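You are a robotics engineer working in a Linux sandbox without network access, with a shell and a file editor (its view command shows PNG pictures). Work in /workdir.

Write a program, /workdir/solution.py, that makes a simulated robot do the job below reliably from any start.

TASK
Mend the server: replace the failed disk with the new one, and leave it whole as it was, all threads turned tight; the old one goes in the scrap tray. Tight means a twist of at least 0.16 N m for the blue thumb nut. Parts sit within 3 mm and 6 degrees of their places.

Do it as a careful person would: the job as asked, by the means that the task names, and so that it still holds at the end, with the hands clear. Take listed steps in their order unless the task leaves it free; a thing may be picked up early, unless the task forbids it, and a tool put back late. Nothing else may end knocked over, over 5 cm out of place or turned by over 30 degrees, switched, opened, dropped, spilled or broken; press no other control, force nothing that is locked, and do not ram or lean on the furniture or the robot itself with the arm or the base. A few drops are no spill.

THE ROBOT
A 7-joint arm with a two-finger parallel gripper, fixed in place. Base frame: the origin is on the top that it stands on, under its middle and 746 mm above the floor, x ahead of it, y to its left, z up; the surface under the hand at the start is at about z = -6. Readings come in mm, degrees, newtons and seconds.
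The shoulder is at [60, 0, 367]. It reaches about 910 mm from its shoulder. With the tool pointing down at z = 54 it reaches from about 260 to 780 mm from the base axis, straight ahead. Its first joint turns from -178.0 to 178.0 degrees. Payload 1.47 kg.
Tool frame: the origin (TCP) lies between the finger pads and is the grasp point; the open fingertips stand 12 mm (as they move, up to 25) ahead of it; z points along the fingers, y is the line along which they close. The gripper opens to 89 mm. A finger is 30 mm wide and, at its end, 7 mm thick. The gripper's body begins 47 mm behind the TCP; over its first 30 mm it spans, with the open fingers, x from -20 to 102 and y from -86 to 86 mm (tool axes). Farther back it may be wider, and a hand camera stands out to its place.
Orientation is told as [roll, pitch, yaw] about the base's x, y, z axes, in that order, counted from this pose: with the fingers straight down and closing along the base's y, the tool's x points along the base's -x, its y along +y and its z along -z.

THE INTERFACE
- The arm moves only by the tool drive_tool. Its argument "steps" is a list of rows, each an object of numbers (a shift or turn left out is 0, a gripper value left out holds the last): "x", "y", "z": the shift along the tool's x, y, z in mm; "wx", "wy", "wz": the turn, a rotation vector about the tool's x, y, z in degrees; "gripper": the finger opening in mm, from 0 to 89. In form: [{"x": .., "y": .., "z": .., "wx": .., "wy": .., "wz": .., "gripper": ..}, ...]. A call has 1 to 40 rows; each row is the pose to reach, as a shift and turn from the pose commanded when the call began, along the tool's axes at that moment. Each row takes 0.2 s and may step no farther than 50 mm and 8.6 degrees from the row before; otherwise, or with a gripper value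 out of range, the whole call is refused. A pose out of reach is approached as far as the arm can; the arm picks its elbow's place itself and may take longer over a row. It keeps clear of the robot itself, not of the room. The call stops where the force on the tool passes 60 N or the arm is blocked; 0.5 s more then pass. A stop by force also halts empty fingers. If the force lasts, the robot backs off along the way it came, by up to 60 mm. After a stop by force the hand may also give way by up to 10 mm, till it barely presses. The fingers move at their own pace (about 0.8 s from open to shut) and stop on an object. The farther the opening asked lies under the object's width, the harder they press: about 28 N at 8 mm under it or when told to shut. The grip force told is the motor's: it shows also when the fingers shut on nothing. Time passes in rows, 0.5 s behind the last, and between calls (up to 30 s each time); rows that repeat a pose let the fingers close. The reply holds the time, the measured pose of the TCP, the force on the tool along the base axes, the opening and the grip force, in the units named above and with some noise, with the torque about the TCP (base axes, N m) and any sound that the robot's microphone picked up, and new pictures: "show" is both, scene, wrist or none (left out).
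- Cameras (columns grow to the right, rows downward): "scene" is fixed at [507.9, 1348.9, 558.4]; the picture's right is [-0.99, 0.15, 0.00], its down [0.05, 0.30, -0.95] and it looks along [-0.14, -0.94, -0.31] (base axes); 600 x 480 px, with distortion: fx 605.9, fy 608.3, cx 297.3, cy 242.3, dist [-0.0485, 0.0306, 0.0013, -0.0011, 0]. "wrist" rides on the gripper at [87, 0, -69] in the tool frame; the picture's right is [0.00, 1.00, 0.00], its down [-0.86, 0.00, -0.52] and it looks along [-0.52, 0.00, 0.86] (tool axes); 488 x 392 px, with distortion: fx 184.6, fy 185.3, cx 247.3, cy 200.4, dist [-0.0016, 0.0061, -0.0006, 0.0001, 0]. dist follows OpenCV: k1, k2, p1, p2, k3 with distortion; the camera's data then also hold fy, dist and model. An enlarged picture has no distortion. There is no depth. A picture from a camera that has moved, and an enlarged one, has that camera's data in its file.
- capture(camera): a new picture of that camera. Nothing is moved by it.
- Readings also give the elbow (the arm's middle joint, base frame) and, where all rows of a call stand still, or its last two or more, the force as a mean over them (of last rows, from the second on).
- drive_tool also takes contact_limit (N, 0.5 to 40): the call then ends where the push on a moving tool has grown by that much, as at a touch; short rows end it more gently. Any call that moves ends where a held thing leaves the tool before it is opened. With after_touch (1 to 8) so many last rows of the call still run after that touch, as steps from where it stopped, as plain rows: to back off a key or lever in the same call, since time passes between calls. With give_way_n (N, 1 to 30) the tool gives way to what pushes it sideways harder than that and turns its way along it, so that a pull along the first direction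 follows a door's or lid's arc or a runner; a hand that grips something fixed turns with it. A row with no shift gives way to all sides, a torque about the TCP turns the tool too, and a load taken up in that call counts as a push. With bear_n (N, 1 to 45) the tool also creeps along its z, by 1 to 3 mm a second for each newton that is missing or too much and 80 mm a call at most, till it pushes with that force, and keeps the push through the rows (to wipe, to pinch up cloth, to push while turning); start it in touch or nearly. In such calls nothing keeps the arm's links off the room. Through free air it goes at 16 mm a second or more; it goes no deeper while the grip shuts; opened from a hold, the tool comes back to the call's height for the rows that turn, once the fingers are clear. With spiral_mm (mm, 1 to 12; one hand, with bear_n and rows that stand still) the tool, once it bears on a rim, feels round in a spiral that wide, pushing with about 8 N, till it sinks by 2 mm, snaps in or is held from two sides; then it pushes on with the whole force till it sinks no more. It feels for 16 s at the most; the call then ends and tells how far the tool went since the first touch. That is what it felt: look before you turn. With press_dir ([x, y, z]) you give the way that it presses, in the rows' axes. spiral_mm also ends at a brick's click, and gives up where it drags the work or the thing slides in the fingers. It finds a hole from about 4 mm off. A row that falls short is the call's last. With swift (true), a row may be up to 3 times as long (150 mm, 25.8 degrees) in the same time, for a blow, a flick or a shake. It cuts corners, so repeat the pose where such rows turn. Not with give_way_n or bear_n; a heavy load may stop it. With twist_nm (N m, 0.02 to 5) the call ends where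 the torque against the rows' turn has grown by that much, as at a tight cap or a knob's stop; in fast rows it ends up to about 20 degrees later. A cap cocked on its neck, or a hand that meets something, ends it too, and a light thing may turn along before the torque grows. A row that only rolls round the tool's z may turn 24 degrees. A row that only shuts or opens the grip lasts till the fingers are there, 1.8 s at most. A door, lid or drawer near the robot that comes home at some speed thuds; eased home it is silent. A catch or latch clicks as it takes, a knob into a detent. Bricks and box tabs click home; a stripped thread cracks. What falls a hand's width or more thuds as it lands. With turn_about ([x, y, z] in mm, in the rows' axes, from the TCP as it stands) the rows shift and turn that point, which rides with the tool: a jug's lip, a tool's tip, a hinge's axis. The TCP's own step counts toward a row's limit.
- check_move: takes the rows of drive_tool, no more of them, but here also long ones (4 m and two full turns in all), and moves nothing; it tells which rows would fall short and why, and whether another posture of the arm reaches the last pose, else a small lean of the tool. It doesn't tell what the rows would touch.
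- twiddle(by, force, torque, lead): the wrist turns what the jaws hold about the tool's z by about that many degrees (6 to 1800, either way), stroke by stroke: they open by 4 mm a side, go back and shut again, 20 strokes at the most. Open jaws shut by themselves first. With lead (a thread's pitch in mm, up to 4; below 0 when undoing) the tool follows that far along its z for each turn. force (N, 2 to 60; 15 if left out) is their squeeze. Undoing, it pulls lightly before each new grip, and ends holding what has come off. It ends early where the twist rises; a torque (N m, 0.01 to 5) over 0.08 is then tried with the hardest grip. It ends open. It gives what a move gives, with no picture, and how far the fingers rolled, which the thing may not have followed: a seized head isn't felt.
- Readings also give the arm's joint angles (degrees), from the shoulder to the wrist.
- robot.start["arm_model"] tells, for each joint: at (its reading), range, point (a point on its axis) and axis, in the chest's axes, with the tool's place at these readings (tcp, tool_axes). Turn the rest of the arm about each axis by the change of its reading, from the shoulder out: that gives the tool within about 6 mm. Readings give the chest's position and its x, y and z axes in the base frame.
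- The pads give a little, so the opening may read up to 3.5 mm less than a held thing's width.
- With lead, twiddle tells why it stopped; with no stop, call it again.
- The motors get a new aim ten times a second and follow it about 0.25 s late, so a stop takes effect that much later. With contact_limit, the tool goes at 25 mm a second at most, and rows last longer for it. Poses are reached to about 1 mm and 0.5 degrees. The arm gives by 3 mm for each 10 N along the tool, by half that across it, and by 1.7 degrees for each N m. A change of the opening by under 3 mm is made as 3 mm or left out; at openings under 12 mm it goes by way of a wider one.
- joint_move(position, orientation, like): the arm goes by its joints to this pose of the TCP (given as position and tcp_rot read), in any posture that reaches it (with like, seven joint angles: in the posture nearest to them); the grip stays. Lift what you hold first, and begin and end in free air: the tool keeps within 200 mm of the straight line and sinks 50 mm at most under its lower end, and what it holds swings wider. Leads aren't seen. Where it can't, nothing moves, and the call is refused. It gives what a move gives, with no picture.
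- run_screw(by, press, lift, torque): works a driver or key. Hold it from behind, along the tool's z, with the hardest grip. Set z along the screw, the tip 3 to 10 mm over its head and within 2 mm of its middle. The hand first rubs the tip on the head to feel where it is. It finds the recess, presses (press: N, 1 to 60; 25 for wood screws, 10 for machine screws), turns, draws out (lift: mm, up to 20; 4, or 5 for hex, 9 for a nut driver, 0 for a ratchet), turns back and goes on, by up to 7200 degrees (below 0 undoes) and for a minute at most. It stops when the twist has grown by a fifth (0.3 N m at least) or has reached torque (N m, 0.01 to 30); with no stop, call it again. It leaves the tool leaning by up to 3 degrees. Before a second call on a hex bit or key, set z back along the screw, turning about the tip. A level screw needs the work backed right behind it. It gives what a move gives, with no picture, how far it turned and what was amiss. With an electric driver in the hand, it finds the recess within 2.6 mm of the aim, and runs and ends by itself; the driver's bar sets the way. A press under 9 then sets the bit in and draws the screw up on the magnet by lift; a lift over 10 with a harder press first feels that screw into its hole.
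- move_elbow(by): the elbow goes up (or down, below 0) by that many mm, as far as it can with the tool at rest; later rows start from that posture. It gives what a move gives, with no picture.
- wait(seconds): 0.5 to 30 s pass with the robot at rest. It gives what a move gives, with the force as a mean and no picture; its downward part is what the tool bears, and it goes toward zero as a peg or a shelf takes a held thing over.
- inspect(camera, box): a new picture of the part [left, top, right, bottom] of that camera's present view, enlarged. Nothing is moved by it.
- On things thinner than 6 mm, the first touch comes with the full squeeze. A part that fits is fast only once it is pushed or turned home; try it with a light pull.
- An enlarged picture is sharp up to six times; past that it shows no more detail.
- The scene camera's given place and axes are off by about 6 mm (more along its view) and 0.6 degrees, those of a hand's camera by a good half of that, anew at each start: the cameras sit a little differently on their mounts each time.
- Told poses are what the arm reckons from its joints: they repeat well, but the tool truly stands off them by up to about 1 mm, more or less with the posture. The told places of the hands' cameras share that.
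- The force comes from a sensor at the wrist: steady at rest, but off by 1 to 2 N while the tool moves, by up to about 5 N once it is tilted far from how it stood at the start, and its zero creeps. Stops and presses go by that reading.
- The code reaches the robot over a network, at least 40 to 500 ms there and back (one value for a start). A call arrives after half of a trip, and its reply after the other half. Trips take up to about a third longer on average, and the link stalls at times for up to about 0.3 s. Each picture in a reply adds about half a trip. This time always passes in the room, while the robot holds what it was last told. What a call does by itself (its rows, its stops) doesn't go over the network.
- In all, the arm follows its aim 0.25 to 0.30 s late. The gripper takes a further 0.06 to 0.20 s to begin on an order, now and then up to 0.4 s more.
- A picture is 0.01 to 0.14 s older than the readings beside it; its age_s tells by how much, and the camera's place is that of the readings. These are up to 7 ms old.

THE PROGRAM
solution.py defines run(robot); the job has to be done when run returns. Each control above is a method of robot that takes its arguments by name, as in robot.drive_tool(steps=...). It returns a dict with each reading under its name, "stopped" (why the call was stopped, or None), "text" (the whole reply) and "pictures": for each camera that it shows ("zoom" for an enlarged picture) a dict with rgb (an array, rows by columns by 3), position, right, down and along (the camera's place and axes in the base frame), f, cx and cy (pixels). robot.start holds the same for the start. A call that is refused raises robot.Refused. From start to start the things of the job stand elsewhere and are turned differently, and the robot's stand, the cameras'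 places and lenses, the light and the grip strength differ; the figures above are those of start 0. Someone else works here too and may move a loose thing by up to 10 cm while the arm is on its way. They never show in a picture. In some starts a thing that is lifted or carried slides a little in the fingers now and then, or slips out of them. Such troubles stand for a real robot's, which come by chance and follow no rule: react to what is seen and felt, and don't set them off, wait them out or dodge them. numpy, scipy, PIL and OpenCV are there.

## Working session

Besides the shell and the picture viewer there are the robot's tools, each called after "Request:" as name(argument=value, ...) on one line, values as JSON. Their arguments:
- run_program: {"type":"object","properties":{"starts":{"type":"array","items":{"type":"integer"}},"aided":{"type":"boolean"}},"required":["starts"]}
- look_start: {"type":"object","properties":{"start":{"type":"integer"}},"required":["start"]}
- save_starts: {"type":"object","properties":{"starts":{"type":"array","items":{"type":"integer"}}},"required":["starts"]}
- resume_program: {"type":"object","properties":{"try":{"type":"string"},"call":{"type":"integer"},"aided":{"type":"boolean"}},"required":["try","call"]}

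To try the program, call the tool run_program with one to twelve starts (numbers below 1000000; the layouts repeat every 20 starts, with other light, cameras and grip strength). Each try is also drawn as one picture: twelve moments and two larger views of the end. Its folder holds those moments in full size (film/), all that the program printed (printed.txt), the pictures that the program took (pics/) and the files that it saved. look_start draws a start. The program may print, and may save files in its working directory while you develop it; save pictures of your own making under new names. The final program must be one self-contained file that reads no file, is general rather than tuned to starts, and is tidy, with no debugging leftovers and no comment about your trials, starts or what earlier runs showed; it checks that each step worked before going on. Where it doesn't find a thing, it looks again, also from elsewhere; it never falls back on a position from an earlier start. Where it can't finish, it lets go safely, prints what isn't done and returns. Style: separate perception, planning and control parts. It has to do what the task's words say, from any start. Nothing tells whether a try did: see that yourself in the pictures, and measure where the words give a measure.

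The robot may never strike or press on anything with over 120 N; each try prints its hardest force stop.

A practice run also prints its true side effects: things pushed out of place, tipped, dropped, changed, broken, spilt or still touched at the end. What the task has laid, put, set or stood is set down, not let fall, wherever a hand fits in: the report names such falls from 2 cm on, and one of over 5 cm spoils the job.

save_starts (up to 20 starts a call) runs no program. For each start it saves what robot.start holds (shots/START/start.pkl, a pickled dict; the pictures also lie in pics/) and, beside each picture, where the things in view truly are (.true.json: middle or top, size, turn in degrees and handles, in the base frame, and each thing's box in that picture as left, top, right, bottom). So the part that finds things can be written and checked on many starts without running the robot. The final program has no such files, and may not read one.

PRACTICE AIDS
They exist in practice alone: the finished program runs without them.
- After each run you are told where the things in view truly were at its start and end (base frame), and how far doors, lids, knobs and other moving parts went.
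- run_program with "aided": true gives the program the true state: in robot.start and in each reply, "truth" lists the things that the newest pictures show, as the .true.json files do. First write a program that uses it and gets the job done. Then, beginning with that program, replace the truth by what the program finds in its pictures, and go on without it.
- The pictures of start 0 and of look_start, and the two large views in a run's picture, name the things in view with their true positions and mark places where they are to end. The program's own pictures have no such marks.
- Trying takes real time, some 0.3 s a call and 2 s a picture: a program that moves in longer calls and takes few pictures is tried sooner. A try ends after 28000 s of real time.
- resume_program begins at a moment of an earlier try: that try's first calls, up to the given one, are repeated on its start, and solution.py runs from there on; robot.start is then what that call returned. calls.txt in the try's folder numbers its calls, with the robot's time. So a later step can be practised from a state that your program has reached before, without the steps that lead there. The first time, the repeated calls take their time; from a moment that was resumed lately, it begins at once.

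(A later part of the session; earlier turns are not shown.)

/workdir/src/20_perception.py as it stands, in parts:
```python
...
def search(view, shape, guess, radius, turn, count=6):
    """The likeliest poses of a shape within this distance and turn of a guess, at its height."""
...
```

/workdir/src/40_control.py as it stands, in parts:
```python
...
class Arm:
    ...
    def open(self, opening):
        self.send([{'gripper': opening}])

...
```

```bash
cd /workdir; awk '/> screw_on/{f=1} f' runs/017_start4/log.txt | grep -v " > " | cut -c1-190 | head -85
```

```text
  586.8     send 1 {'z': -8.9, 'wz': 0.3}  -> [ -1.1   0.2 243.7  -0.2   0.3] F [-0.1, 0.4, -0.7] Tz 0.01 g 31.5 j7 14.5  
  586.8     locate v074 hood sup 1.00 at [ 0.5  0.6 84.8  0.3  0.1] d [0.52 0.64 0.78 0.01 0.06 0.33] 0.2s
  588.5     send 3 {'x': 33.6, 'z': 25.3, 'wz': -0.3}  -> [ 32.4  -0.8 218.1  -0.    0.2] F [0.0, 0.1, -0.8] Tz 0.01 g 31.5 j7 6.1  
  588.5     locate v075 stud sup 0.95 at [57.6 -1.  -0.   0.   0. ] d [-0.39 -1.01 -0.    0.   -0.    0.  ] 0.0s
  590.6     send 6 {'x': 128.8, 'y': -99.0, 'z': 6.2}  -> [161.9  98.2 212.1  -0.1   0.2] F [-0.1, 0.1, -0.8] Tz 0.01 g 31.5 j7 8.4  
  590.6     locate v076 second thumb nut sup 0.98 at [161.7  98.5  -0.2   1.4   0.2] d [-0.24  0.26  0.02  0.    0.01  1.64] 0.0s
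  592.4     send 5 {'z': 139.0}  -> [162.4  97.4  73.5  -0.1   0.1] F [-0.2, 0.3, -0.2] Tz 0.01 g 31.5 j7 4.9  
  592.4     locate v077 second thumb nut sup 1.00 at [162.   98.   -0.2   1.4   0.2] d [ 0.3  -0.48 -0.01  0.   -0.   -0.  ] 0.0s
  593.9     send 3 {'x': 0.3, 'y': 0.5, 'z': 27.0}  -> [162.8  97.2  46.7  -0.1   0.1] F [-0.1, 0.1, -0.8] Tz 0.01 g 31.5 j7 4.6  
  594.7     send 1 {'x': -0.6, 'y': -0.7, 'z': 0.7}  -> [162.   98.1  45.4  -0.1   0.4] F [-0.1, 0.5, -0.5] Tz 0.01 g 31.5 j7 4.7  
  596.8     send 7 {'z': 19.5} {'contact_limit': 5} -> [161.8  97.6  26.1  -0.1   0.4] F [0.0, 0.4, -0.6] Tz 0.02 g 31.5 j7 4.6  
  598.0     send 1 {'gripper': 12.5}  -> [161.7  97.6  26.   -0.1   0.4] F [-0.1, 0.3, -0.5] Tz 0.02 g 23.9 j7 4.5  
  599.6     send 5 {'z': -10.0} {'contact_limit': 10} -> [162.1  97.8  35.9  -0.1   0.4] F [0.1, 0.5, -0.9] Tz 0.0 g 23.9 j7 4.7  
  601.7     send 7 {'z': -30.0} {'contact_limit': 10} -> [161.5  98.2  66.   -0.1   0.5] F [-0.2, 0.1, -0.6] Tz 0.0 g 23.9 j7 5.2  
  601.7     locate_held v078 second thumb nut sup 1.00 at [161.5  98.2  39.2  -0.1   0.1] d [-0.3  -0.61 -0.06  0.03  0.06  0.  ] 0.0s
  603.9     send 7 {'z': -147.8}  -> [161.2  98.8 214.   -0.1   0.4] F [0.1, -0.1, -0.9] Tz 0.0 g 23.9 j7 8.6  
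  606.3     send 9 {'x': -104.3, 'y': 99.6, 'z': 13.0, 'wy': 0.3}  -> [ 56.   -1.2 200.4  -0.1   0.4] F [0.0, 0.3, -0.5] Tz 0.02 g 23.9 j7 2.4  
  606.3     locate_held v079 second thumb nut sup 0.79 at [ 56.   -0.9 173.9  -0.1   0.2] d [-0.12 -0.   -0.07  0.03  0.26  0.01] 0.8s
  608.2     send 1 {'z': 7.9}  -> [ 56.1  -0.9 192.4  -0.1   0.9] F [0.0, 0.5, -0.5] Tz 0.01 g 23.9 j7 2.2  
  609.0     send 1 {'z': 3.1} {'contact_limit': 6} -> [ 56.2  -1.  189.4  -0.1   0.9] F [0.0, 0.3, -0.6] Tz 0.01 g 23.9 j7 1.9  
  609.9     send 1 {'x': 1.0, 'z': -0.7}  -> [ 57.6   0.1 190.6  -0.    0.7] F [-0.2, 0.3, -0.5] Tz 0.01 g 23.9 j7 1.2  
  610.7     send 1 {'y': 0.7}  -> [ 57.1  -1.5 190.3  -0.1   0.7] F [0.0, 0.5, -0.7] Tz 0.01 g 23.9 j7 1.1  
  611.6     send 1 {'x': 0.3, 'y': -0.4}  -> [ 57.9  -0.9 190.6  -0.1   0.9] F [0.2, 0.2, -0.8] Tz 0.01 g 23.9 j7 2.0  
  612.4     send 1 {}  -> [ 57.8  -0.8 190.5  -0.1   0.9] F [-0.1, 0.0, -0.9] Tz 0.01 g 23.9 j7 1.9  
  614.6     send 8 {'z': 9.0} {'contact_limit': 4} -> [ 57.4  -1.  181.2  -0.1   0.4] F [0.0, 0.1, -0.8] Tz 0.02 g 23.9 j7 1.0  
  616.1     send 4 {'z': 5.8} {'contact_limit': 5} -> [ 57.7  -1.1 179.6  -0.1   0.4] F [-0.2, 0.2, -0.4] Tz 0.01 g 23.9 j7 0.8 stopped in row 4: the force on the tool changed by as much as 
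  617.4     send 1 {'gripper': 33.0}  -> [ 57.7  -1.  179.5  -0.1   0.4] F [-0.1, 0.4, -0.6] Tz 0.01 g 32.7 j7 0.8  
  619.0     send 5 {'z': -25.0} {'contact_limit': 8} -> [ 57.4  -1.3 204.6  -0.1   0.4] F [0.1, 0.2, -0.5] Tz 0.0 g 33.1 j7 2.6  
  620.2     send 3 {'z': -35.0}  -> [ 56.7  -0.7 239.7  -0.1   0.4] F [-0.1, 0.2, -0.6] Tz 0.01 g 33.1 j7 5.1  
  625.1     send 21 {'z': 14.1, 'wx': 0.6, 'wz': -148.8}  -> [ 57.8  -0.4 225.9 149.    0.3] F [-0.3, 0.1, 0.2] Tz 0.01 g 32.7 j7 -139.1  
  625.1     locate v080 second thumb nut sup 1.00 at [ 56.2  -0.  153.9  -3.2   0. ] d [-1.4   0.96 -0.05  0.    0.01 -3.17] 0.0s
  626.5     send 3 {'z': 29.0}  -> [ 57.1  -0.6 196.1 148.8   0.3] F [-0.1, 0.3, -0.2] Tz 0.01 g 33.1 j7 -139.8  
  627.4     send 1 {'x': -0.4}  -> [ 57.9  -1.  196.1 148.8   0.3] F [-0.2, 0.0, -0.4] Tz 0.01 g 33.1 j7 -139.9  
  629.2     send 6 {'z': 16.0} {'contact_limit': 5} -> [ 58.   -0.9 180.1 148.9   0.2] F [0.2, 0.4, -0.5] Tz 0.01 g 32.7 j7 -140.5  
  630.5     send 1 {'gripper': 12.5}  -> [ 58.   -1.1 180.4 148.8   0.2] F [-0.9, 0.2, -0.1] Tz 0.01 g 24.7 j7 -140.4  
  634.5     send 17 {'wz': 200.0, 'z': 0.6} {'twist_nm': 0.12} -> [ 57.5  -0.7 180.  -51.2   0.3] F [0.1, 1.5, -0.6] Tz 0.0 g 24.7 j7 43.4  
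  637.9     send 13 {'wz': -200.0}  -> [ 57.4  -1.2 180.2 149.    0.2] F [0.0, 0.2, -0.3] Tz 0.01 g 32.7 j7 -140.9  
  639.2     send 1 {'gripper': 12.5}  -> [ 57.7  -1.1 180.4 149.    0.2] F [-0.1, 0.2, -0.6] Tz 0.03 g 23.6 j7 -140.9  
  643.2     send 17 {'wz': 200.0, 'z': 0.6} {'twist_nm': 0.12} -> [ 57.8  -1.3 179.6 -51.2   0.4] F [0.2, 0.6, 0.2] Tz -0.01 g 23.6 j7 43.6  
  646.7     send 13 {'wz': -200.0}  -> [ 57.5  -0.7 179.7 148.9   0.2] F [0.1, 0.3, -0.7] Tz 0.01 g 32.7 j7 -141.2  
  647.9     send 1 {'gripper': 12.5}  -> [ 57.5  -0.8 179.8 148.9   0.2] F [-0.3, 0.5, -0.3] Tz 0.02 g 24.7 j7 -141.2  
  652.0     send 17 {'wz': 200.0, 'z': 0.6} {'twist_nm': 0.12} -> [ 58.1  -1.6 179.3 -51.4   0.2] F [-0.6, 0.7, -0.8] Tz 0.02 g 24.7 j7 42.8  
  655.4     send 13 {'wz': -200.0}  -> [ 57.8  -0.8 179.  148.8   0.2] F [-0.1, 0.1, -0.5] Tz 0.01 g 32.7 j7 -141.1  
  656.6     send 1 {'gripper': 12.5}  -> [ 57.7  -1.1 179.1 148.8   0.2] F [-0.9, 0.2, 0.1] Tz 0.01 g 23.9 j7 -141.1  
  660.7     send 17 {'wz': 200.0, 'z': 0.6} {'twist_nm': 0.12} -> [ 57.8  -1.4 178.5 -51.3   0.2] F [0.3, -0.2, -0.3] Tz -0.01 g 23.9 j7 42.5  
  664.1     send 13 {'wz': -200.0}  -> [ 58.3  -0.6 178.6 149.1   0.2] F [0.1, 0.3, -0.4] Tz 0.01 g 33.1 j7 -142.4  
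  665.0     send 1 {'y': -0.5}  -> [ 57.5  -1.8 178.3 148.5   0.3] F [0.0, 0.1, -0.2] Tz 0.01 g 33.1 j7 -141.6  
  665.8     send 1 {'y': 0.5}  -> [ 58.1  -0.7 178.4 148.5   0.4] F [-0.1, 0.1, -0.2] Tz 0.01 g 33.1 j7 -142.4  
  667.0     send 1 {'gripper': 12.5}  -> [ 57.9  -1.3 178.4 148.5   0.4] F [-2.3, 0.2, 0.2] Tz 0.0 g 24.3 j7 -142.3  
  671.2     send 17 {'wz': 200.0, 'z': 0.6} {'twist_nm': 0.12} -> [ 58.   -1.4 177.6 -51.3   0.2] F [0.3, 0.5, -0.4] Tz 0.04 g 24.3 j7 41.3  
  675.0     send 13 {'wz': -200.0}  -> [ 57.3  -1.  177.4 148.6   0.2] F [0.1, 0.3, -0.7] Tz 0.02 g 33.4 j7 -142.5  
  676.3     send 1 {'gripper': 12.5}  -> [ 57.1  -0.9 177.4 148.6   0.1] F [-0.3, 0.6, -0.2] Tz 0.03 g 24.7 j7 -142.5  
  680.3     send 17 {'wz': 200.0, 'z': 0.6} {'twist_nm': 0.12} -> [ 58.2  -1.8 176.8 -51.6   0.1] F [-0.1, -2.6, -0.6] Tz 0.03 g 24.7 j7 41.1  
  684.0     send 13 {'wz': -200.0}  -> [ 57.7  -0.6 176.7 148.8   0.4] F [-0.2, 0.4, -0.6] Tz 0.02 g 32.7 j7 -143.0  
  685.2     send 1 {'gripper': 12.5}  -> [ 57.7  -0.9 176.9 148.8   0.3] F [-1.3, 0.0, 0.0] Tz 0.01 g 23.9 j7 -143.0  
  689.2     send 17 {'wz': 200.0, 'z': 0.6} {'twist_nm': 0.12} -> [ 57.6  -0.9 176.3 -51.6   0.2] F [0.3, 0.2, -0.4] Tz 0.0 g 23.9 j7 40.8  
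  692.9     send 13 {'wz': -200.0}  -> [ 57.2  -1.1 175.9 148.5   0.1] F [-0.4, 0.4, -0.5] Tz 0.02 g 32.7 j7 -142.4  
  694.1     send 1 {'gripper': 12.5}  -> [ 57.5  -1.  176.2 148.5   0.1] F [-0.4, 0.3, -0.5] Tz 0.03 g 24.7 j7 -142.4  
  698.2     send 17 {'wz': 200.0, 'z': 0.6} {'twist_nm': 0.12} -> [ 57.6  -1.6 175.6 -51.5   0.1] F [-0.4, 0.1, -0.6] Tz 0.0 g 24.7 j7 39.8  
  701.6     send 13 {'wz': -200.0}  -> [ 57.3  -1.4 175.7 148.7   0.4] F [0.1, 0.2, -0.6] Tz 0.02 g 32.7 j7 -143.4  
  702.9     send 1 {'gripper': 12.5}  -> [ 57.4  -1.2 175.7 148.7   0.3] F [0.5, 0.3, -0.6] Tz 0.03 g 23.2 j7 -143.4  
  706.9     send 17 {'wz': 200.0, 'z': 0.6} {'twist_nm': 0.12} -> [ 57.7  -1.5 175.1 -51.4   0.3] F [0.6, -0.2, -0.5] Tz 0.0 g 23.2 j7 39.0  
  710.5     send 13 {'wz': -200.0}  -> [ 56.7  -1.4 174.8 148.6   0.1] F [-0.1, 0.4, -0.4] Tz 0.02 g 33.1 j7 -143.4  
  711.4     send 1 {'x': -0.4, 'y': 0.5, 'z': -0.5}  -> [ 58.3  -0.9 175.1 148.6   0.1] F [-0.2, 0.7, -0.4] Tz 0.02 g 33.1 j7 -143.4  
  712.2     send 1 {'x': 0.4, 'y': -0.4}  -> [ 58.1  -0.6 176.1 148.6   0.1] F [-0.2, 0.3, -0.5] Tz 0.02 g 33.1 j7 -143.4  
  713.5     send 1 {'gripper': 12.5}  -> [ 57.1  -0.7 176.3 149.    0.1] F [-1.5, 0.1, -0.1] Tz 0.02 g 24.7 j7 -143.7  
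  717.5     send 17 {'wz': 200.0, 'z': 0.6} {'twist_nm': 0.12} -> [ 57.8  -1.5 175.5 -51.4   0.1] F [-0.8, -3.1, -0.6] Tz 0.04 g 24.7 j7 38.0  
  721.0     send 13 {'wz': -200.0}  -> [ 57.6  -0.9 175.  148.6   0.1] F [-0.1, 0.2, -0.7] Tz 0.03 g 32.7 j7 -144.0  
  722.2     send 1 {'gripper': 12.5}  -> [ 57.3  -0.7 174.6 148.6   0.1] F [-0.9, 0.5, -0.2] Tz 0.04 g 23.6 j7 -144.0  
  725.5     send 17 {'wz': 200.0, 'z': 0.6} {'twist_nm': 0.12} -> [ 57.7  -0.7 174.2   9.8   0.2] F [0.6, 1.4, -0.1] Tz -0.06 g 23.6 j7 -16.4 stopped in row 13: the torque grew by the amount
  728.3     send 10 {'z': -0.3, 'wz': -138.9}  -> [ 58.   -2.  174.6 149.1   0.2] F [0.0, 0.2, -0.4] Tz 0.02 g 32.7 j7 -143.8  
  729.1     send 1 {'x': 0.6, 'y': 0.5}  -> [ 57.3  -0.7 174.6 149.    0.3] F [-0.2, 0.4, -0.4] Tz 0.02 g 32.7 j7 -143.9  
  733.7     send 1 {'gripper': 12.5}  -> [ 57.3  -0.7 174.5 149.    0.3] F [-0.7, 0.2, -0.3] Tz 0.02 g 23.2 j7 -143.9  
  734.5     send 1 {'wz': 5.0}  -> [ 57.3  -0.7 174.5 144.1   0.3] F [-0.5, -0.1, -0.3] Tz 0.1 g 23.2 j7 -139.3  
  735.4     send 1 {'wz': 5.0}  -> [ 57.3  -0.6 174.5 139.    0.3] F [0.3, 0.5, -0.3] Tz 0.11 g 23.2 j7 -134.4  
  736.2     send 1 {'wz': 5.0}  -> [ 57.3  -0.6 174.5 134.1   0.3] F [-0.3, 0.0, -0.3] Tz 0.13 g 23.2 j7 -130.7  
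  737.1     send 1 {'wz': 5.0}  -> [ 57.3  -0.6 174.5 129.1   0.3] F [-0.3, 0.8, -0.3] Tz 0.15 g 23.2 j7 -126.0  
  737.9     send 1 {'wz': 5.0}  -> [ 57.4  -0.5 174.5 124.1   0.4] F [-0.1, 0.1, -0.3] Tz 0.18 g 23.2 j7 -121.3  
  738.8     send 1 {'wz': 5.0}  -> [ 57.5  -0.6 174.5 119.3   0.3] F [-0.1, -0.4, -0.4] Tz 0.2 g 23.2 j7 -116.8  
  739.6     send 1 {'wz': 5.0}  -> [ 57.5  -0.6 174.5 114.1   0.3] F [0.3, 0.6, -0.6] Tz 0.22 g 23.2 j7 -112.0  
  740.5     send 1 {'wz': 5.0}  -> [ 57.5  -0.5 174.5 109.4   0.3] F [-0.8, 0.5, 0.0] Tz 0.25 g 23.2 j7 -107.6  
  741.3     send 1 {'wz': 5.0}  -> [ 57.6  -0.6 174.5 104.4   0.2] F [-0.2, 0.6, 0.4] Tz 0.29 g 23.2 j7 -102.9  
  742.1     send 1 {'wz': 1.5}  -> [ 57.5  -0.8 174.5 102.8   0.2] F [-0.5, -0.2, -0.4] Tz 0.18 g 23.2 j7 -101.5  
  743.0     send 1 {'wz': 5.0}  -> [ 57.5  -1.3 174.5  97.8   0.2] F [0.4, -2.4, -0.4] Tz 0.14 g 23.2 j7 -96.9  
  743.8     send 1 {'wz': 5.0}  -> [ 57.4  -1.4 174.5  92.9   0.3] F [-4.5, 2.2, 3.0] Tz 0.39 g 23.2 j7 -92.2  
```

View /workdir/runs/017_start4/film.png

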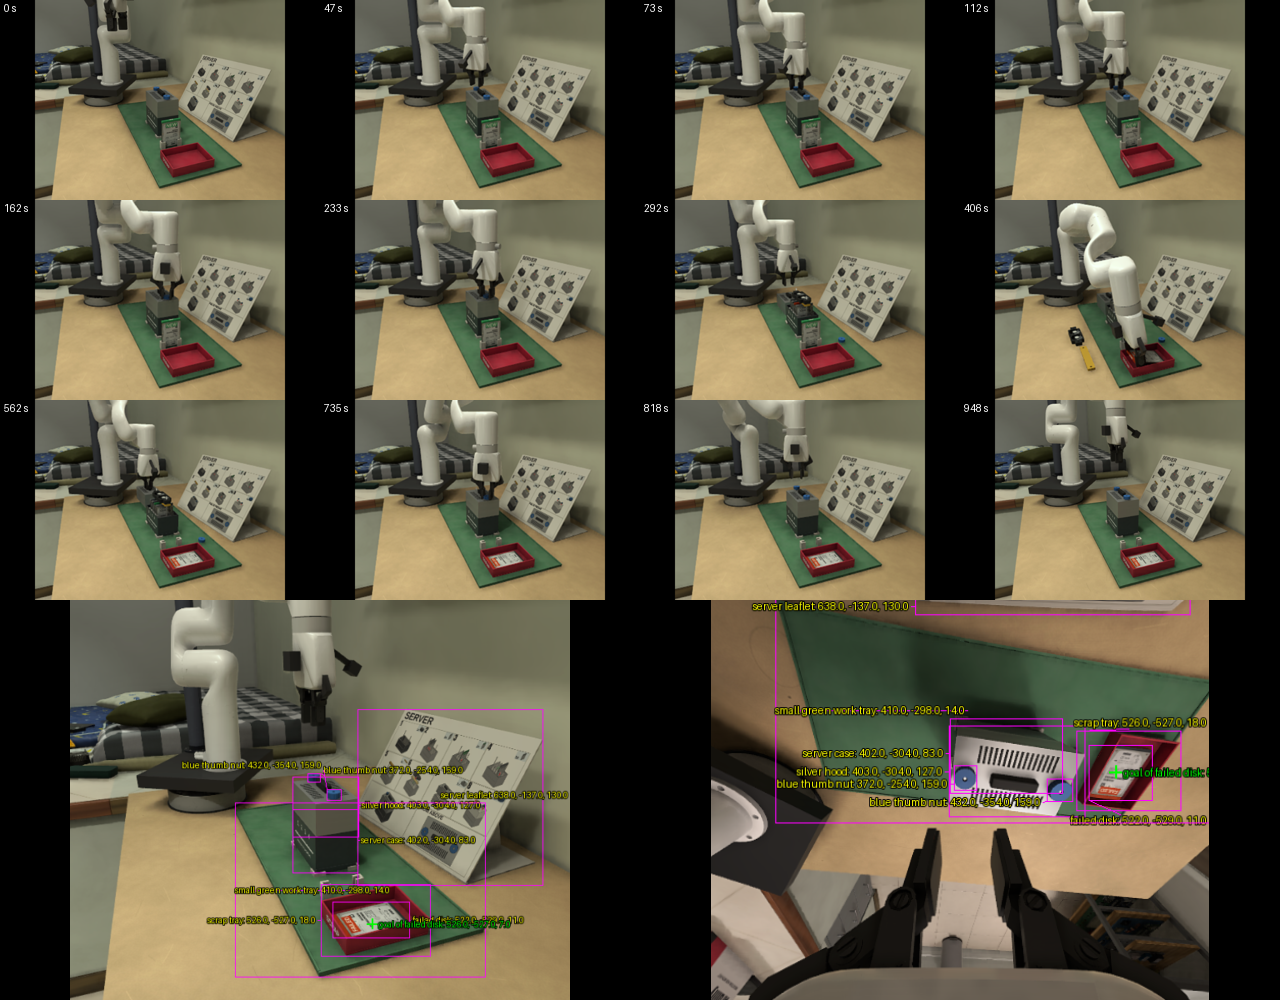

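```bash
cd /workdir && cat > dev/tight.py <<'E'
import sys,re,glob
for run in sorted(glob.glob(f'runs/{sys.argv[1]}*')):
    on=False
    for l in open(run+'/log.txt'):
        if '> tighten' in l: on=True; print('\n',run[5:],end=': ')
        elif on and 'send' in l:
            m=re.search(r"Tz (\S+)",l); print(m.group(1),end=' ')
            if 'crack' in l: print('CRACK',end=' ')
            if "'gripper': 33" in l or 'send 1 ' not in l: on=False
print()
E
python3 dev/tight.py 017; grep -n -B12 -A3 "fell short" runs/017_start7/log.txt | cut -c1-200 | head -50; grep -A14 "> survey" runs/017_start7/log.txt | cut -c1-200; tail -5 runs/017_start7/calls.txt | cut -c1-400
```

```text
 017_start0: -0.01 0.08 0.11 0.14 0.12 0.15 0.2 0.22 0.18 0.35 0.25 -0.01 
 017_start0: 0.01 0.07 0.1 0.04 0.1 0.09 0.12 0.13 0.05 0.01 0.14 0.05 -0.02 0.05 0.2 0.34 0.12 0.22 0.42 0.0 
 017_start0: 0.05 0.47 0.4 -0.01 
 017_start4: 0.02 0.1 0.11 0.13 0.15 0.18 0.2 0.22 0.25 0.29 0.18 0.14 0.39 0.38 -0.02 
 017_start4: 0.04 0.04 0.07 0.07 0.09 0.08 0.13 0.15 0.16 0.21 0.22 0.28 0.26 0.02 
 017_start8: -0.05 0.11 0.12 0.15 0.16 0.14 0.17 0.19 0.2 0.26 0.24 0.19 0.24 0.18 0.26 0.1 0.09 0.23 0.24 -0.01 
 017_start8: 0.05 0.38 0.49 0.0 
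 017_start8: -0.05 0.2 0.31 0.25 -0.01 
95-  181.8     send 3 {'x': 57.9, 'y': -0.3, 'z': -3.0}  -> [ 57.8   0.7 247.5  -0.1   0.2] F [0.3, 0.0, -0.3] Tz 0.0 g 32.7 j7 -14.5  
96-  181.8  > sight second thumb nut
97-  181.8     locate v019 second thumb nut sup 0.99 at [ 57.3   0.1 148.   -1.4   0. ] d [-0.71  0.08  0.02 -0.   -0.   -1.43] 0.1s
98-  184.9     send 8 {'x': -0.8, 'z': 26.0, 'wz': 51.8}  -> [ 56.7   0.2 221.5 -51.6   0.3] F [0.4, -0.4, -0.1] Tz 0.0 g 32.7 j7 33.5  
99-  184.9  > sight second thumb nut
100-  184.9     locate v020 second thumb nut sup 1.00 at [ 57.4   0.3 148.1   1.1   0. ] d [ 0.11  0.24  0.06 -0.01  0.    2.56] 0.0s
101-  187.1     send 3 {'z': 26.9}  -> [ 56.8   1.3 195.6 -51.5   0.3] F [-0.1, 0.1, -0.2] Tz 0.01 g 32.7 j7 29.6  
102-  188.2     send 1 {'x': 0.8, 'z': 1.0}  -> [ 56.7   1.4 195.6 -51.5   0.3] F [0.1, -0.2, -0.4] Tz 0.0 g 32.7 j7 29.6  
103-  189.6     send 1 {'x': 0.9, 'z': 1.0}  -> [ 57.    1.7 194.3 -51.5   0.3] F [0.1, -0.1, -0.6] Tz 0.01 g 32.7 j7 29.3  
104-  190.7     send 1 {'x': 0.9, 'y': 0.4}  -> [ 57.    1.6 194.3 -51.5   0.3] F [0.3, -0.1, -0.5] Tz 0.01 g 32.7 j7 29.3  
105-  192.0     send 1 {'x': 0.9, 'y': 0.4}  -> [ 57.    1.6 194.3 -51.5   0.3] F [0.3, 0.0, -0.5] Tz 0.01 g 32.7 j7 29.3  
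106-  193.6     send 7 {'z': 19.5} {'contact_limit': 5} -> [ 56.8   3.6 186.6 -51.5   0.3] F [0.3, -0.2, -0.2] Tz 0.0 g 32.7 j7 29.1  
107:  193.6  !! reach_for Trouble('the arm fell short of its aim')
108:  193.6  !! unscrew Trouble('the arm fell short of its aim')
109-  193.6  > free_hand
110-  196.6     send 1 {'gripper': 40.7}  -> [ 56.8   3.6 186.7 -51.5   0.3] F [0.2, -0.5, -0.3] Tz 0.0 g 40.7 j7 29.1  
111-  198.7     send 6 {'z': -30.0} {'contact_limit': 10} -> [ 57.1   3.3 216.3 -51.5   0.4] F [0.2, -0.1, -0.6] Tz -0.01 g 40.7 j7 29.7  
--
114-  198.7  > find second thumb nut
115-  198.7  > find server
116-  201.2     send 8 {'x': -32.2, 'y': 46.3, 'z': -27.7, 'wz': -51.5}  -> [  0.    0.4 243.7   0.5   0.3] F [0.6, -0.5, -0.3] Tz -0.01 g 40.7 j7 -21.4  
117-  201.2  > sight server
118-  201.2     locate v021 hood sup 0.99 at [-1.3 -0.9 83.8 -0.2  0. ] d [-1.26 -0.89 -0.21 -0.01  0.   -0.22] 0.2s
119-  203.4     send 3 {'x': 56.6, 'y': 1.1, 'z': -2.9}  -> [ 58.2  -0.1 247.    0.4   0.1] F [0.6, -0.3, -0.5] Tz 0.0 g 32.7 j7 -20.4  
120-  203.4  > sight second thumb nut
121-  203.4     locate v022 second thumb nut sup 0.96 at [ 58.6   1.1 148.1   2.6   0. ] d [ 0.6   1.08  0.06 -0.01 -0.    2.55] 0.0s
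122-  206.4     send 8 {'x': 0.5, 'y': -1.1, 'z': 26.0, 'wz': 51.6}  -> [ 58.7   1.2 220.6 -51.5   0.2] F [0.1, -0.1, -0.3] Tz 0.01 g 32.7 j7 31.2  
123-  206.4  > sight second thumb nut
124-  206.4     locate v023 second thumb nut sup 0.99 at [ 58.7   1.5 148.1   1.3   0. ] d [ 0.11  0.44  0.03 -0.01  0.   -1.21] 0.0s
125-  208.5     send 3 {'y': -0.4, 'z': 27.0}  -> [ 58.9   3.5 201.1 -50.8   0.5] F [0.0, -0.2, 0.0] Tz 0.01 g 32.7 j7 29.3  
126:  208.5  !! reach_for Trouble('the arm fell short of its aim')
127:  208.5  !! unscrew Trouble('the arm fell short of its aim')
128-  208.5  > free_hand
129-  211.3     send 1 {'gripper': 40.7}  -> [ 58.8   3.6 201.1 -50.8   0.5] F [0.0, -0.1, -0.1] Tz 0.0 g 40.7 j7 29.3  
130-  213.6     send 7 {'z': -30.0} {'contact_limit': 10} -> [ 58.5   3.4 231.7 -50.8   0.5] F [0.4, -0.1, -0.3] Tz 0.0 g 40.7 j7 30.0  
--
133-  213.6  > find second thumb nut
134-  213.6  > find server
135-  216.2     send 8 {'x': -34.0, 'y': 47.4, 'z': -13.4, 'wy': -0.6, 'wz': -50.8}  -> [  0.    0.  244.   -0.3   0.5] F [0.0, -0.2, -0.3] Tz 0.01 g 40.7 j7 -19.7  
136-  216.2  > sight server
137-  216.2     locate v024 hood sup 0.99 at [-0.   0.1 84.  -0.   0. ] d [-0.01  0.15  0.04 -0.01  0.02 -0.01] 0.2s
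138-  218.3     send 3 {'x': 57.8, 'z': -3.1}  -> [ 58.   -0.1 247.4  -0.3   0.5] F [0.1, -0.3, -0.7] Tz 0.0 g 32.7 j7 -18.6  
139-  218.3  > sight second thumb nut
140-  218.3     locate v025 second thumb nut sup 0.98 at [ 58.8   1.1 148.3   6.8   0. ] d [ 0.84  1.06  0.25 -0.01  0.01  6.76] 0.0s
141-  221.6     send 8 {'x': 0.8, 'y': -1.1, 'z': 25.8, 'wz': 51.6}  -> [ 58.2   3.3 222.1 -51.2   0.1] F [0.3, -0.1, -0.6] Tz 0.0 g 32.7 j7 33.1  
142-  221.6  > sight second thumb nut
143-  221.6     locate v026 second thumb nut sup 0.99 at [ 58.9   1.1 148.3   5.1   0. ] d [ 0.03  0.04  0.04 -0.01 -0.   -1.68] 0.0s
144-  223.2     send 3 {'z': 27.0}  -> [ 58.1   3.2 222.2 -51.2   0.1] F [0.4, -0.2, -0.6] Tz 0.0 g 32.7 j7 33.0  
145:  223.2  !! reach_for Trouble('the arm fell short of its aim')
146:  223.2  !! unscrew Trouble('the arm fell short of its aim')
   29.9  > survey
   33.1     send 3 {'x': -57.3, 'y': 1.9, 'z': -33.4}  -> [-70.6  -0.8 314.3  -0.2  30.2] F [-0.1, -0.3, -0.4] Tz 0.01 g 88.9 j7 38.2  
   33.1     locate v008 mat sup 1.00 at [-0.   9.7  1.  -0.   0.1] d [-0.03  9.75  1.02  0.08 -0.11 -0.01] 1.4s
   33.1     locate v008 scrap tray sup 0.74 at [252.3  -8.    0.2  -0.4   0.6] d [252.33  -8.04   0.25   0.08  -0.55  -0.39] 10.4s
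   33.1     locate v008 new disk sup 0.47 at [141.5 -21.4   0.4   0.2   0.1] d [141.51 -21.44   0.44  -0.06   0.14   0.16] 1.1s
   46.0     send 10 {'wx': 30.0, 'wz': -52.0}  -> [-70.5  -0.3 314.   60.   30.1] F [0.2, 0.0, -0.2] Tz -0.01 g 88.9 j7 -45.3  
   46.0     locate v009 new disk sup 0.30 at [143.3 -20.9   0.3 169.9   0.2] d [143.33 -20.88   0.34   0.28   0.17 169.89] 0.9s
   51.6     send 17 {'wx': -60.0, 'wz': 103.9}  -> [-69.7   0.1 315.  -59.9  30.2] F [0.0, 0.0, -0.5] Tz 0.0 g 88.9 j7 102.6  
   51.6     locate v010 new disk sup 0.24 at [150.9 -20.2  -1.    0.1   0.4] d [150.88 -20.19  -1.01   0.04  -0.44   0.15] 0.8s
   51.6  !! survey Trouble('the mat, the scrap tray or the new disk is not to be seen')
   51.6  > free_hand
   55.4     send 1 {'gripper': 89.0}  -> [-69.7  -0.1 314.9 -60.   30.2] F [-0.2, -0.1, -0.6] Tz 0.0 g 88.9 j7 102.7  
   57.8     send 7 {'z': -30.0} {'contact_limit': 10} -> [-77.8  13.3 340.5 -59.9  30.2] F [-0.1, 0.0, -0.4] Tz 0.0 g 88.9 j7 101.5  
   57.8  > survey
   60.7     send 10 {'z': 30.0, 'wx': 30.0, 'wz': -52.0}  -> [-70.3   0.2 314.5  -0.1  30.3] F [0.0, 0.0, -0.2] Tz 0.0 g 88.9 j7 38.7  
   60.7     locate v011 new disk sup 0.56 at [150.  -20.2  -0.9  -0.2   0.1] d [150.03 -20.22  -0.92   0.09  -0.1   -0.15] 0.9s
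   60.7  > unscrew first thumb nut
   60.7  > reach_for first thumb nut
   60.7  > find first thumb nut
   60.7  > find server
   64.2     send 6 {'x': 25.6, 'z': 95.7, 'wy': -30.0}  -> [  0.9  -0.5 244.   -0.2   0. ] F [0.1, -0.3, -0.4] Tz 0.0 g 88.9 j7 25.0  
   64.2  > sight server
   64.2     locate v012 hood sup 1.00 at [ 0.1 -0.1 83.8 -0.   0. ] d [ 0.1  -0.06 -0.18 -0.01 -0.04 -0.04] 0.2s
   66.3     send 3 {'x': -57.9, 'z': -2.9}  -> [-57.9  -0.4 246.9  -0.1   0.2] F [-0.2, -0.1, -0.8] Tz 0.0 g 32.3 j7 25.3  
   66.3  > sight first thumb nut
   66.3     locate v013 first thumb nut sup 0.99 at [-58.2  -0.2 148.1   1.9   0. ] d [-0.22 -0.25  0.05 -0.   -0.01  1.92] 0.0s
   69.4     send 8 {'z': 26.0, 'wz': 51.2}  -> [-57.6  -0.4 220.9 -51.3   0. ] F [0.4, 0.2, -0.4] Tz 0.0 g 32.3 j7 77.3  
   69.4  > sight first thumb nut
119 252.3 s drive_tool
120 253.6 s wait
121 254.9 s drive_tool
122 257.2 s drive_tool
123 258.6 s drive_tool
```

```bash
cd /workdir && for s in 3 6; do awk '/> scrap/{f=1} f' runs/017_start$s/log.txt | grep -v " > " | cut -c1-190 | sed -n '8,30p'; echo; done; grep -B22 -A30 "jams" runs/017_start0/log.txt | grep -v " > " | cut -c1-190 | head -50
```

```text
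  406.1     locate v044 failed disk sup 0.92 at [ -12.9   -0.    13.1 -179.8    0.1] d [ 0.21 -0.1  -0.2  -0.01 -0.01  0.  ] 0.2s
  408.1     send 3 {'z': 27.2}  -> [-13.9   0.7 143.8   0.3   0.1] F [0.6, 0.0, 1.0] Tz 0.02 g 80.4 j7 -21.6  
  409.1     send 1 {'x': 0.8, 'y': 0.5}  -> [-13.    0.3 144.    0.3   0.1] F [0.5, 0.1, 0.9] Tz 0.02 g 80.4 j7 -21.6  
  410.0     send 1 {}  -> [-13.    0.3 144.1   0.3   0.2] F [0.6, 0.1, 0.9] Tz 0.02 g 80.4 j7 -21.6  
  411.0     send 1 {}  -> [-12.3  -0.5 142.9   0.3   0.6] F [0.4, 0.0, 1.0] Tz 0.02 g 80.4 j7 -21.7  
  412.0     send 1 {'y': -0.3, 'z': -0.6, 'wy': 0.4}  -> [-13.2   0.3 143.9   0.3   0.4] F [0.4, 0.2, 0.8] Tz 0.02 g 80.4 j7 -22.2  
  414.4     send 8 {'z': 23.5} {'contact_limit': 5} -> [-12.7  -0.1 120.7   0.3   0.4] F [0.4, 0.2, 0.9] Tz 0.01 g 80.4 j7 -23.2  
  415.8     send 1 {'gripper': 58.0}  -> [-12.9  -0.  120.6   0.3   0. ] F [-0.4, 1.3, 1.4] Tz 0.03 g 70.1 j7 -22.7  
  417.6     send 5 {'z': -10.0} {'contact_limit': 40} -> [-12.9  -0.5 131.1   0.3   0.2] F [0.4, 0.2, -0.2] Tz 0.02 g 70.1 j7 -22.5  pop
  424.4     send 30 {'z': -149.5} {'contact_limit': 10} -> [-13.   -0.2 280.7   0.3   0.2] F [0.3, 0.2, -0.3] Tz 0.01 g 70.1 j7 -18.2  
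  424.4     locate_held v045 failed disk sup 0.98 at [ -13.2   -0.3  172.9 -179.9    0.3] d [ 0.3   0.19  0.29 -0.11  0.16 -0.09] 0.0s
  424.4 check {'stopped': None, 'text': 'every row is in reach', 'every row is in reach': '', 'pictures': {}}
  426.7     send 3 {'z': -16.1}  -> [-12.8  -0.1 296.2   0.3   0.2] F [0.4, 0.1, 0.3] Tz 0.01 g 70.1 j7 -18.0  
  431.9     send 22 {'x': -241.7, 'y': -15.2, 'z': 75.4, 'wx': 21.8, 'wy': -21.8, 'wz': 88.4}  -> [-254.9   14.8  220.6  -90.    28.2] F [0.4, 0.0, -0.1] Tz 0.05 g 70.1 j7 37.6  
  431.9     locate_held v046 failed disk sup 0.48 at [-255.    69.5  123.1   89.7   29.8] d [ 1.98 -0.06 -4.22 -0.04 -1.76 -0.15] 1.1s
  431.9  !! check_hold Trouble('the failed disk cannot be made out in the hand')
  431.9  !! scrap Trouble('the failed disk cannot be made out in the hand')
  436.8     send 7 {'z': -30.0} {'contact_limit': 10} -> [-254.6    0.4  247.   -90.    28.2] F [0.4, 0.1, -0.1] Tz 0.03 g 70.1 j7 38.1  
  438.4     send 4 {'x': -23.0, 'z': -43.6}  -> [-254.4   -0.   296.9  -90.    28. ] F [0.5, 0.0, 0.0] Tz 0.04 g 70.1 j7 41.6  
  442.6     send 17 {'x': -9.1, 'z': 4.8, 'wx': -21.8, 'wy': 21.8, 'wz': -88.1}  -> [-254.2   11.   295.8    0.1    0.3] F [0.4, 0.0, 0.0] Tz 0.02 g 70.1 j7 -17.1  
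  442.6     locate v047 scrap tray sup 0.99 at [-255.    10.3    0.8   -0.1    0.2] d [ 0.04 -0.17  0.44  0.01  0.02 -0.04] 0.1s
  442.6 check {'stopped': None, 'text': 'every row is in reach', 'every row is in reach': '', 'pictures': {}}
  448.8     send 22 {'y': -3.6, 'z': 75.4, 'wx': 21.8, 'wy': -21.8, 'wz': 88.1}  -> [-254.5   14.4  220.5  -90.    27.9] F [0.4, 0.0, 0.1] Tz 0.05 g 70.1 j7 37.0  

  395.1     locate v044 failed disk sup 0.91 at [ -12.7    0.1   13.1 -179.9    0.1] d [ 0.12 -0.08 -0.12  0.    0.02 -0.03] 0.2s
  396.9     send 3 {'z': 27.1}  -> [-13.8   0.1 143.9   0.4   0.3] F [0.1, -0.1, 0.0] Tz 0.02 g 79.5 j7 12.1  
  397.8     send 1 {'x': 0.9}  -> [-12.9   0.5 143.7  -0.1   0.3] F [-0.5, -0.2, 0.0] Tz 0.02 g 79.5 j7 13.2  
  398.7     send 1 {}  -> [-12.9  -0.6 143.8  -0.1   0.3] F [-0.4, 0.0, 0.1] Tz 0.02 g 79.5 j7 13.1  
  399.6     send 1 {'y': -0.5}  -> [-11.8   0.7 143.8   0.4   0.3] F [-0.3, -0.2, -0.2] Tz 0.02 g 79.5 j7 12.3  
  400.5     send 1 {'x': -0.6, 'y': 0.4}  -> [-13.    0.5 143.7   0.4   0.5] F [-0.5, -0.4, 0.2] Tz 0.02 g 79.5 j7 12.7  
  402.8     send 8 {'z': 23.5} {'contact_limit': 5} -> [-12.8  -0.  119.8   0.4   0.4] F [-0.1, -0.2, -0.1] Tz 0.02 g 79.5 j7 15.6  
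  404.1     send 1 {'gripper': 58.0}  -> [-12.9   0.1 119.9   0.4   0.4] F [-0.3, -0.2, 0.5] Tz 0.02 g 69.9 j7 15.6  
  405.8     send 5 {'z': -10.0} {'contact_limit': 40} -> [-12.9  -0.3 129.3   0.4   0.4] F [-0.2, -0.1, -1.4] Tz 0.01 g 69.9 j7 14.8  pop
  412.6     send 30 {'z': -149.8} {'contact_limit': 10} -> [-13.    0.3 279.8   0.4   0.4] F [-0.3, 0.0, -1.4] Tz 0.02 g 69.9 j7 4.0  
  412.6     locate_held v045 failed disk sup 0.93 at [ -13.    -0.   173.1 -180.     0.2] d [-0.42 -0.47 -0.11 -0.08  0.06 -0.11] 0.0s
  412.6 check {'stopped': None, 'text': 'every row is in reach', 'every row is in reach': '', 'pictures': {}}
  414.6     send 3 {'z': -15.9}  -> [-13.2   0.6 296.2   0.4   0.4] F [0.0, 0.1, -1.3] Tz 0.02 g 69.9 j7 4.2  
  419.7     send 22 {'x': -242.7, 'y': -12.7, 'z': 75.8, 'wx': 22.1, 'wy': -22.0, 'wz': 88.2}  -> [-255.9   12.3  218.2  -89.9   27.9] F [-0.6, -0.1, -0.9] Tz -0.02 g 69.9 j7 76.8  
  419.7     locate_held v046 failed disk sup 0.46 at [-255.4   65.9  121.2   89.6   29.9] d [ 2.02 -0.08 -4.15 -0.08 -1.72 -0.01] 1.2s
  419.7  !! check_hold Trouble('the failed disk cannot be made out in the hand')
  419.7  !! scrap Trouble('the failed disk cannot be made out in the hand')
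  424.4     send 7 {'z': -30.0} {'contact_limit': 10} -> [-256.1   -2.1  245.9  -90.    27.9] F [-0.4, 0.0, -1.3] Tz -0.02 g 69.9 j7 76.4  
  425.9     send 4 {'x': -23.0, 'z': -43.3}  -> [-256.6   -2.   294.5  -89.9   27.9] F [-0.4, -0.3, -1.5] Tz -0.02 g 69.9 j7 78.3  
  430.1     send 17 {'x': -9.0, 'z': 4.8, 'wx': -21.9, 'wy': 21.9, 'wz': -88.0}  -> [-256.7    8.2  294.4   -0.1    0.3] F [0.1, -0.4, -1.3] Tz 0.02 g 69.9 j7 18.5  
  430.1     locate v047 scrap tray sup 1.00 at [-255.2    9.     0.3    0.     0.2] d [-0.07  0.1   0.04 -0.    0.05  0.03] 0.2s
  430.1 check {'stopped': None, 'text': 'every row is in reach', 'every row is in reach': '', 'pictures': {}}
  436.0     send 22 {'y': -3.9, 'z': 75.5, 'wx': 21.9, 'wy': -21.9, 'wz': 88.0}  -> [-256.3   12.4  218.7  -89.7   27.9] F [-0.4, -0.1, -1.1] Tz 0.0 g 69.9 j7 76.3  

  521.8     send 1 {'gripper': 12.0}  -> [-153.7 -107.    27.4   -0.4    0.4] F [-0.1, 0.1, 0.7] Tz -0.01 g 24.1 j7 -20.8  
  523.3     send 4 {'z': -10.0} {'contact_limit': 10} -> [-153.8 -106.6   36.8   -0.4    0.4] F [0.1, 0.2, -0.3] Tz -0.02 g 24.1 j7 -21.3  
  525.5     send 7 {'z': -30.8} {'contact_limit': 10} -> [-153.5 -106.7   67.7   -0.4    0.4] F [0.2, 0.3, -0.4] Tz -0.01 g 24.1 j7 -24.2  
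  525.5     locate_held v059 clamp bar sup 0.92 at [-153.9 -106.7   40.3   -0.4    0.1] d [ 0.09 -1.1  -0.04  0.15  0.   -0.22] 0.0s
  528.7     send 7 {'z': -149.1}  -> [-153.1 -105.6  216.    -0.4    0.3] F [-0.1, 0.2, -0.4] Tz -0.01 g 24.1 j7 -38.1  
  531.6     send 10 {'x': 153.2, 'y': -106.6, 'z': 13.3, 'wx': -0.3, 'wz': -0.3}  -> [  0.7  -0.3 202.    0.1   0.5] F [0.3, 0.3, -0.3] Tz -0.01 g 24.1 j7 -7.5  
  531.6     locate_held v060 clamp bar sup 0.92 at [  0.2  -1.  174.7   0.    0.3] d [-0.03  0.03 -0.    0.06  0.05 -0.  ] 0.0s
  533.0     send 1 {'z': 8.0}  -> [  0.5  -0.4 194.6   0.    0.4] F [0.0, 0.3, -0.4] Tz -0.02 g 24.1 j7 -6.9  
  533.9     send 1 {'z': 3.8} {'contact_limit': 6} -> [  0.3  -0.5 190.    0.    0.5] F [0.0, 0.0, -0.1] Tz -0.01 g 24.1 j7 -6.5  
  534.9     send 1 {'y': -0.5, 'z': -0.6}  -> [  0.6  -0.4 191.    0.1   0.8] F [0.1, 0.3, -0.3] Tz -0.02 g 24.1 j7 -6.0  
  535.8     send 1 {'y': -0.4}  -> [  0.2   0.7 191.    0.    0.8] F [0.2, 0.2, -0.1] Tz -0.02 g 24.1 j7 -6.0  
  536.7     send 1 {'y': 0.4}  -> [  0.1   0.4 191.    0.    0.1] F [0.1, -0.1, -0.2] Tz -0.02 g 24.1 j7 -7.1  
  537.6     send 1 {'wx': -0.3}  -> [  0.5  -0.6 190.9   0.    0.5] F [0.1, 0.2, -0.3] Tz -0.02 g 24.1 j7 -6.6  
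  540.6     send 11 {'z': 12.0} {'contact_limit': 4} -> [  0.5  -0.5 177.9   0.    0.5] F [-0.3, 0.1, -0.1] Tz -0.03 g 24.1 j7 -5.4  
  542.1     send 6 {'z': 24.0} {'contact_limit': 8} -> [  0.4  -0.6 173.8   0.    0.5] F [-0.3, 0.4, 0.4] Tz -0.01 g 24.1 j7 -4.7 stopped in row 4: the force on the tool changed by as much a
  543.6     send 20 {'z': 29.9} {'contact_limit': 5} -> [  0.5  -0.5 173.7   0.    0.6] F [0.1, 0.2, 1.1] Tz -0.02 g 24.1 j7 -4.7 stopped in row 4: the force on the tool changed by as much a
  545.3     send 20 {'z': 29.8} {'contact_limit': 10} -> [  0.4  -0.4 173.5   0.    0.9] F [-0.1, 0.2, 1.9] Tz -0.03 g 24.1 j7 -4.3 stopped in row 5: the force on the tool changed by as much
  545.3  !! lower_into Trouble('the clamp bar jams 25 mm short of its seat')
  545.3  !! put_back Trouble('the clamp bar jams 25 mm short of its seat')
  548.5     send 6 {'z': -30.0} {'contact_limit': 10} -> [ -0.4   0.  203.4   0.1   0.5] F [0.2, 0.0, -0.5] Tz -0.02 g 24.1 j7 -7.4  
  549.7     send 2 {'z': -12.2}  -> [  0.2   0.2 215.3   0.    0.5] F [0.2, 0.2, -0.7] Tz -0.01 g 24.1 j7 -8.3  
  554.2     send 15 {'x': -158.2, 'y': 93.5, 'z': 145.1}  -> [-157.9  -95.4   71.9    0.1    0.5] F [0.0, 0.0, -0.4] Tz -0.01 g 24.1 j7 -23.0  
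  554.2     locate_held v061 clamp bar sup 0.90 at [-158.4  -95.8   44.7    0.1    0.1] d [-0.   -0.01 -0.01  0.03  0.1  -0.01] 0.0s
  556.9     send 8 {'y': -0.3, 'z': 40.0} {'contact_limit': 5} -> [-157.5  -95.3   31.5    0.1    0.3] F [-0.1, 0.5, -0.1] Tz -0.01 g 24.1 j7 -19.3  
  558.6     send 10 {'z': 15.0} {'contact_limit': 4} -> [-156.9  -95.3   27.7    0.2    0.4] F [0.3, 1.0, 0.3] Tz 0.0 g 24.1 j7 -19.0 stopped in row 5: the force on the tool changed by as mu
  559.9     send 1 {'gripper': 36.0}  -> [-157.   -95.4   27.7    0.2    0.3] F [-0.1, 0.5, -0.2] Tz -0.01 g 36.1 j7 -19.1  
  561.7     send 5 {'z': -25.0} {'contact_limit': 8} -> [-157.6  -94.7   53.1    0.2    0.4] F [0.4, -0.1, -0.3] Tz -0.01 g 36.1 j7 -20.8  
  563.0     send 3 {'z': -35.0}  -> [-157.5  -94.8   87.8    0.1    0.4] F [0.1, 0.1, 0.0] Tz 0.0 g 36.1 j7 -26.4  
  563.0     locate v062 clamp bar sup 0.91 at [-156.9  -95.3    0.6    0.1    0.1] d [-0.02  0.03 -0.26  0.   -0.09 -0.  ] 0.1s
  565.4     send 6 {'x': 1.3, 'z': -125.7}  -> [-157.6  -94.3  213.3    0.2    0.4] F [0.1, 0.2, -0.5] Tz -0.02 g 36.1 j7 -39.8  
  567.3     send 6 {'x': 158.3, 'y': -94.6, 'z': -29.9, 'wy': -0.6}  -> [  0.8   1.5 243.5   0.2   0.4] F [0.3, 0.1, 0.3] Tz 0.0 g 36.1 j7 -10.1  
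  567.3     locate v063 server sup 0.84 at [ 0.2  0.3 -0.1 -0.   0. ] d [ 0.24  0.25 -0.09  0.01 -0.02 -0.  ] 0.2s
  569.8     send 6 {'x': -156.9, 'y': 95.3, 'z': 31.4}  -> [-157.1  -94.9  213.8    0.1    0.2] F [0.3, 0.4, -0.2] Tz -0.01 g 36.1 j7 -38.9  
  569.8     locate v064 clamp bar sup 0.90 at [-157.   -95.7    0.9    0.1    0.1] d [ 0.09 -0.11  0.18  0.    0.    0.02] 0.1s
  572.0     send 5 {'z': 143.7}  -> [-157.5  -95.1   69.1    0.1    0.4] F [0.3, 0.4, -0.2] Tz -0.01 g 36.1 j7 -20.9  
  572.0     locate v065 clamp bar sup 0.92 at [-157.3  -95.9    0.9    0.1    0.1] d [-0.29 -0.19 -0.05  0.   -0.04 -0.03] 0.1s
```

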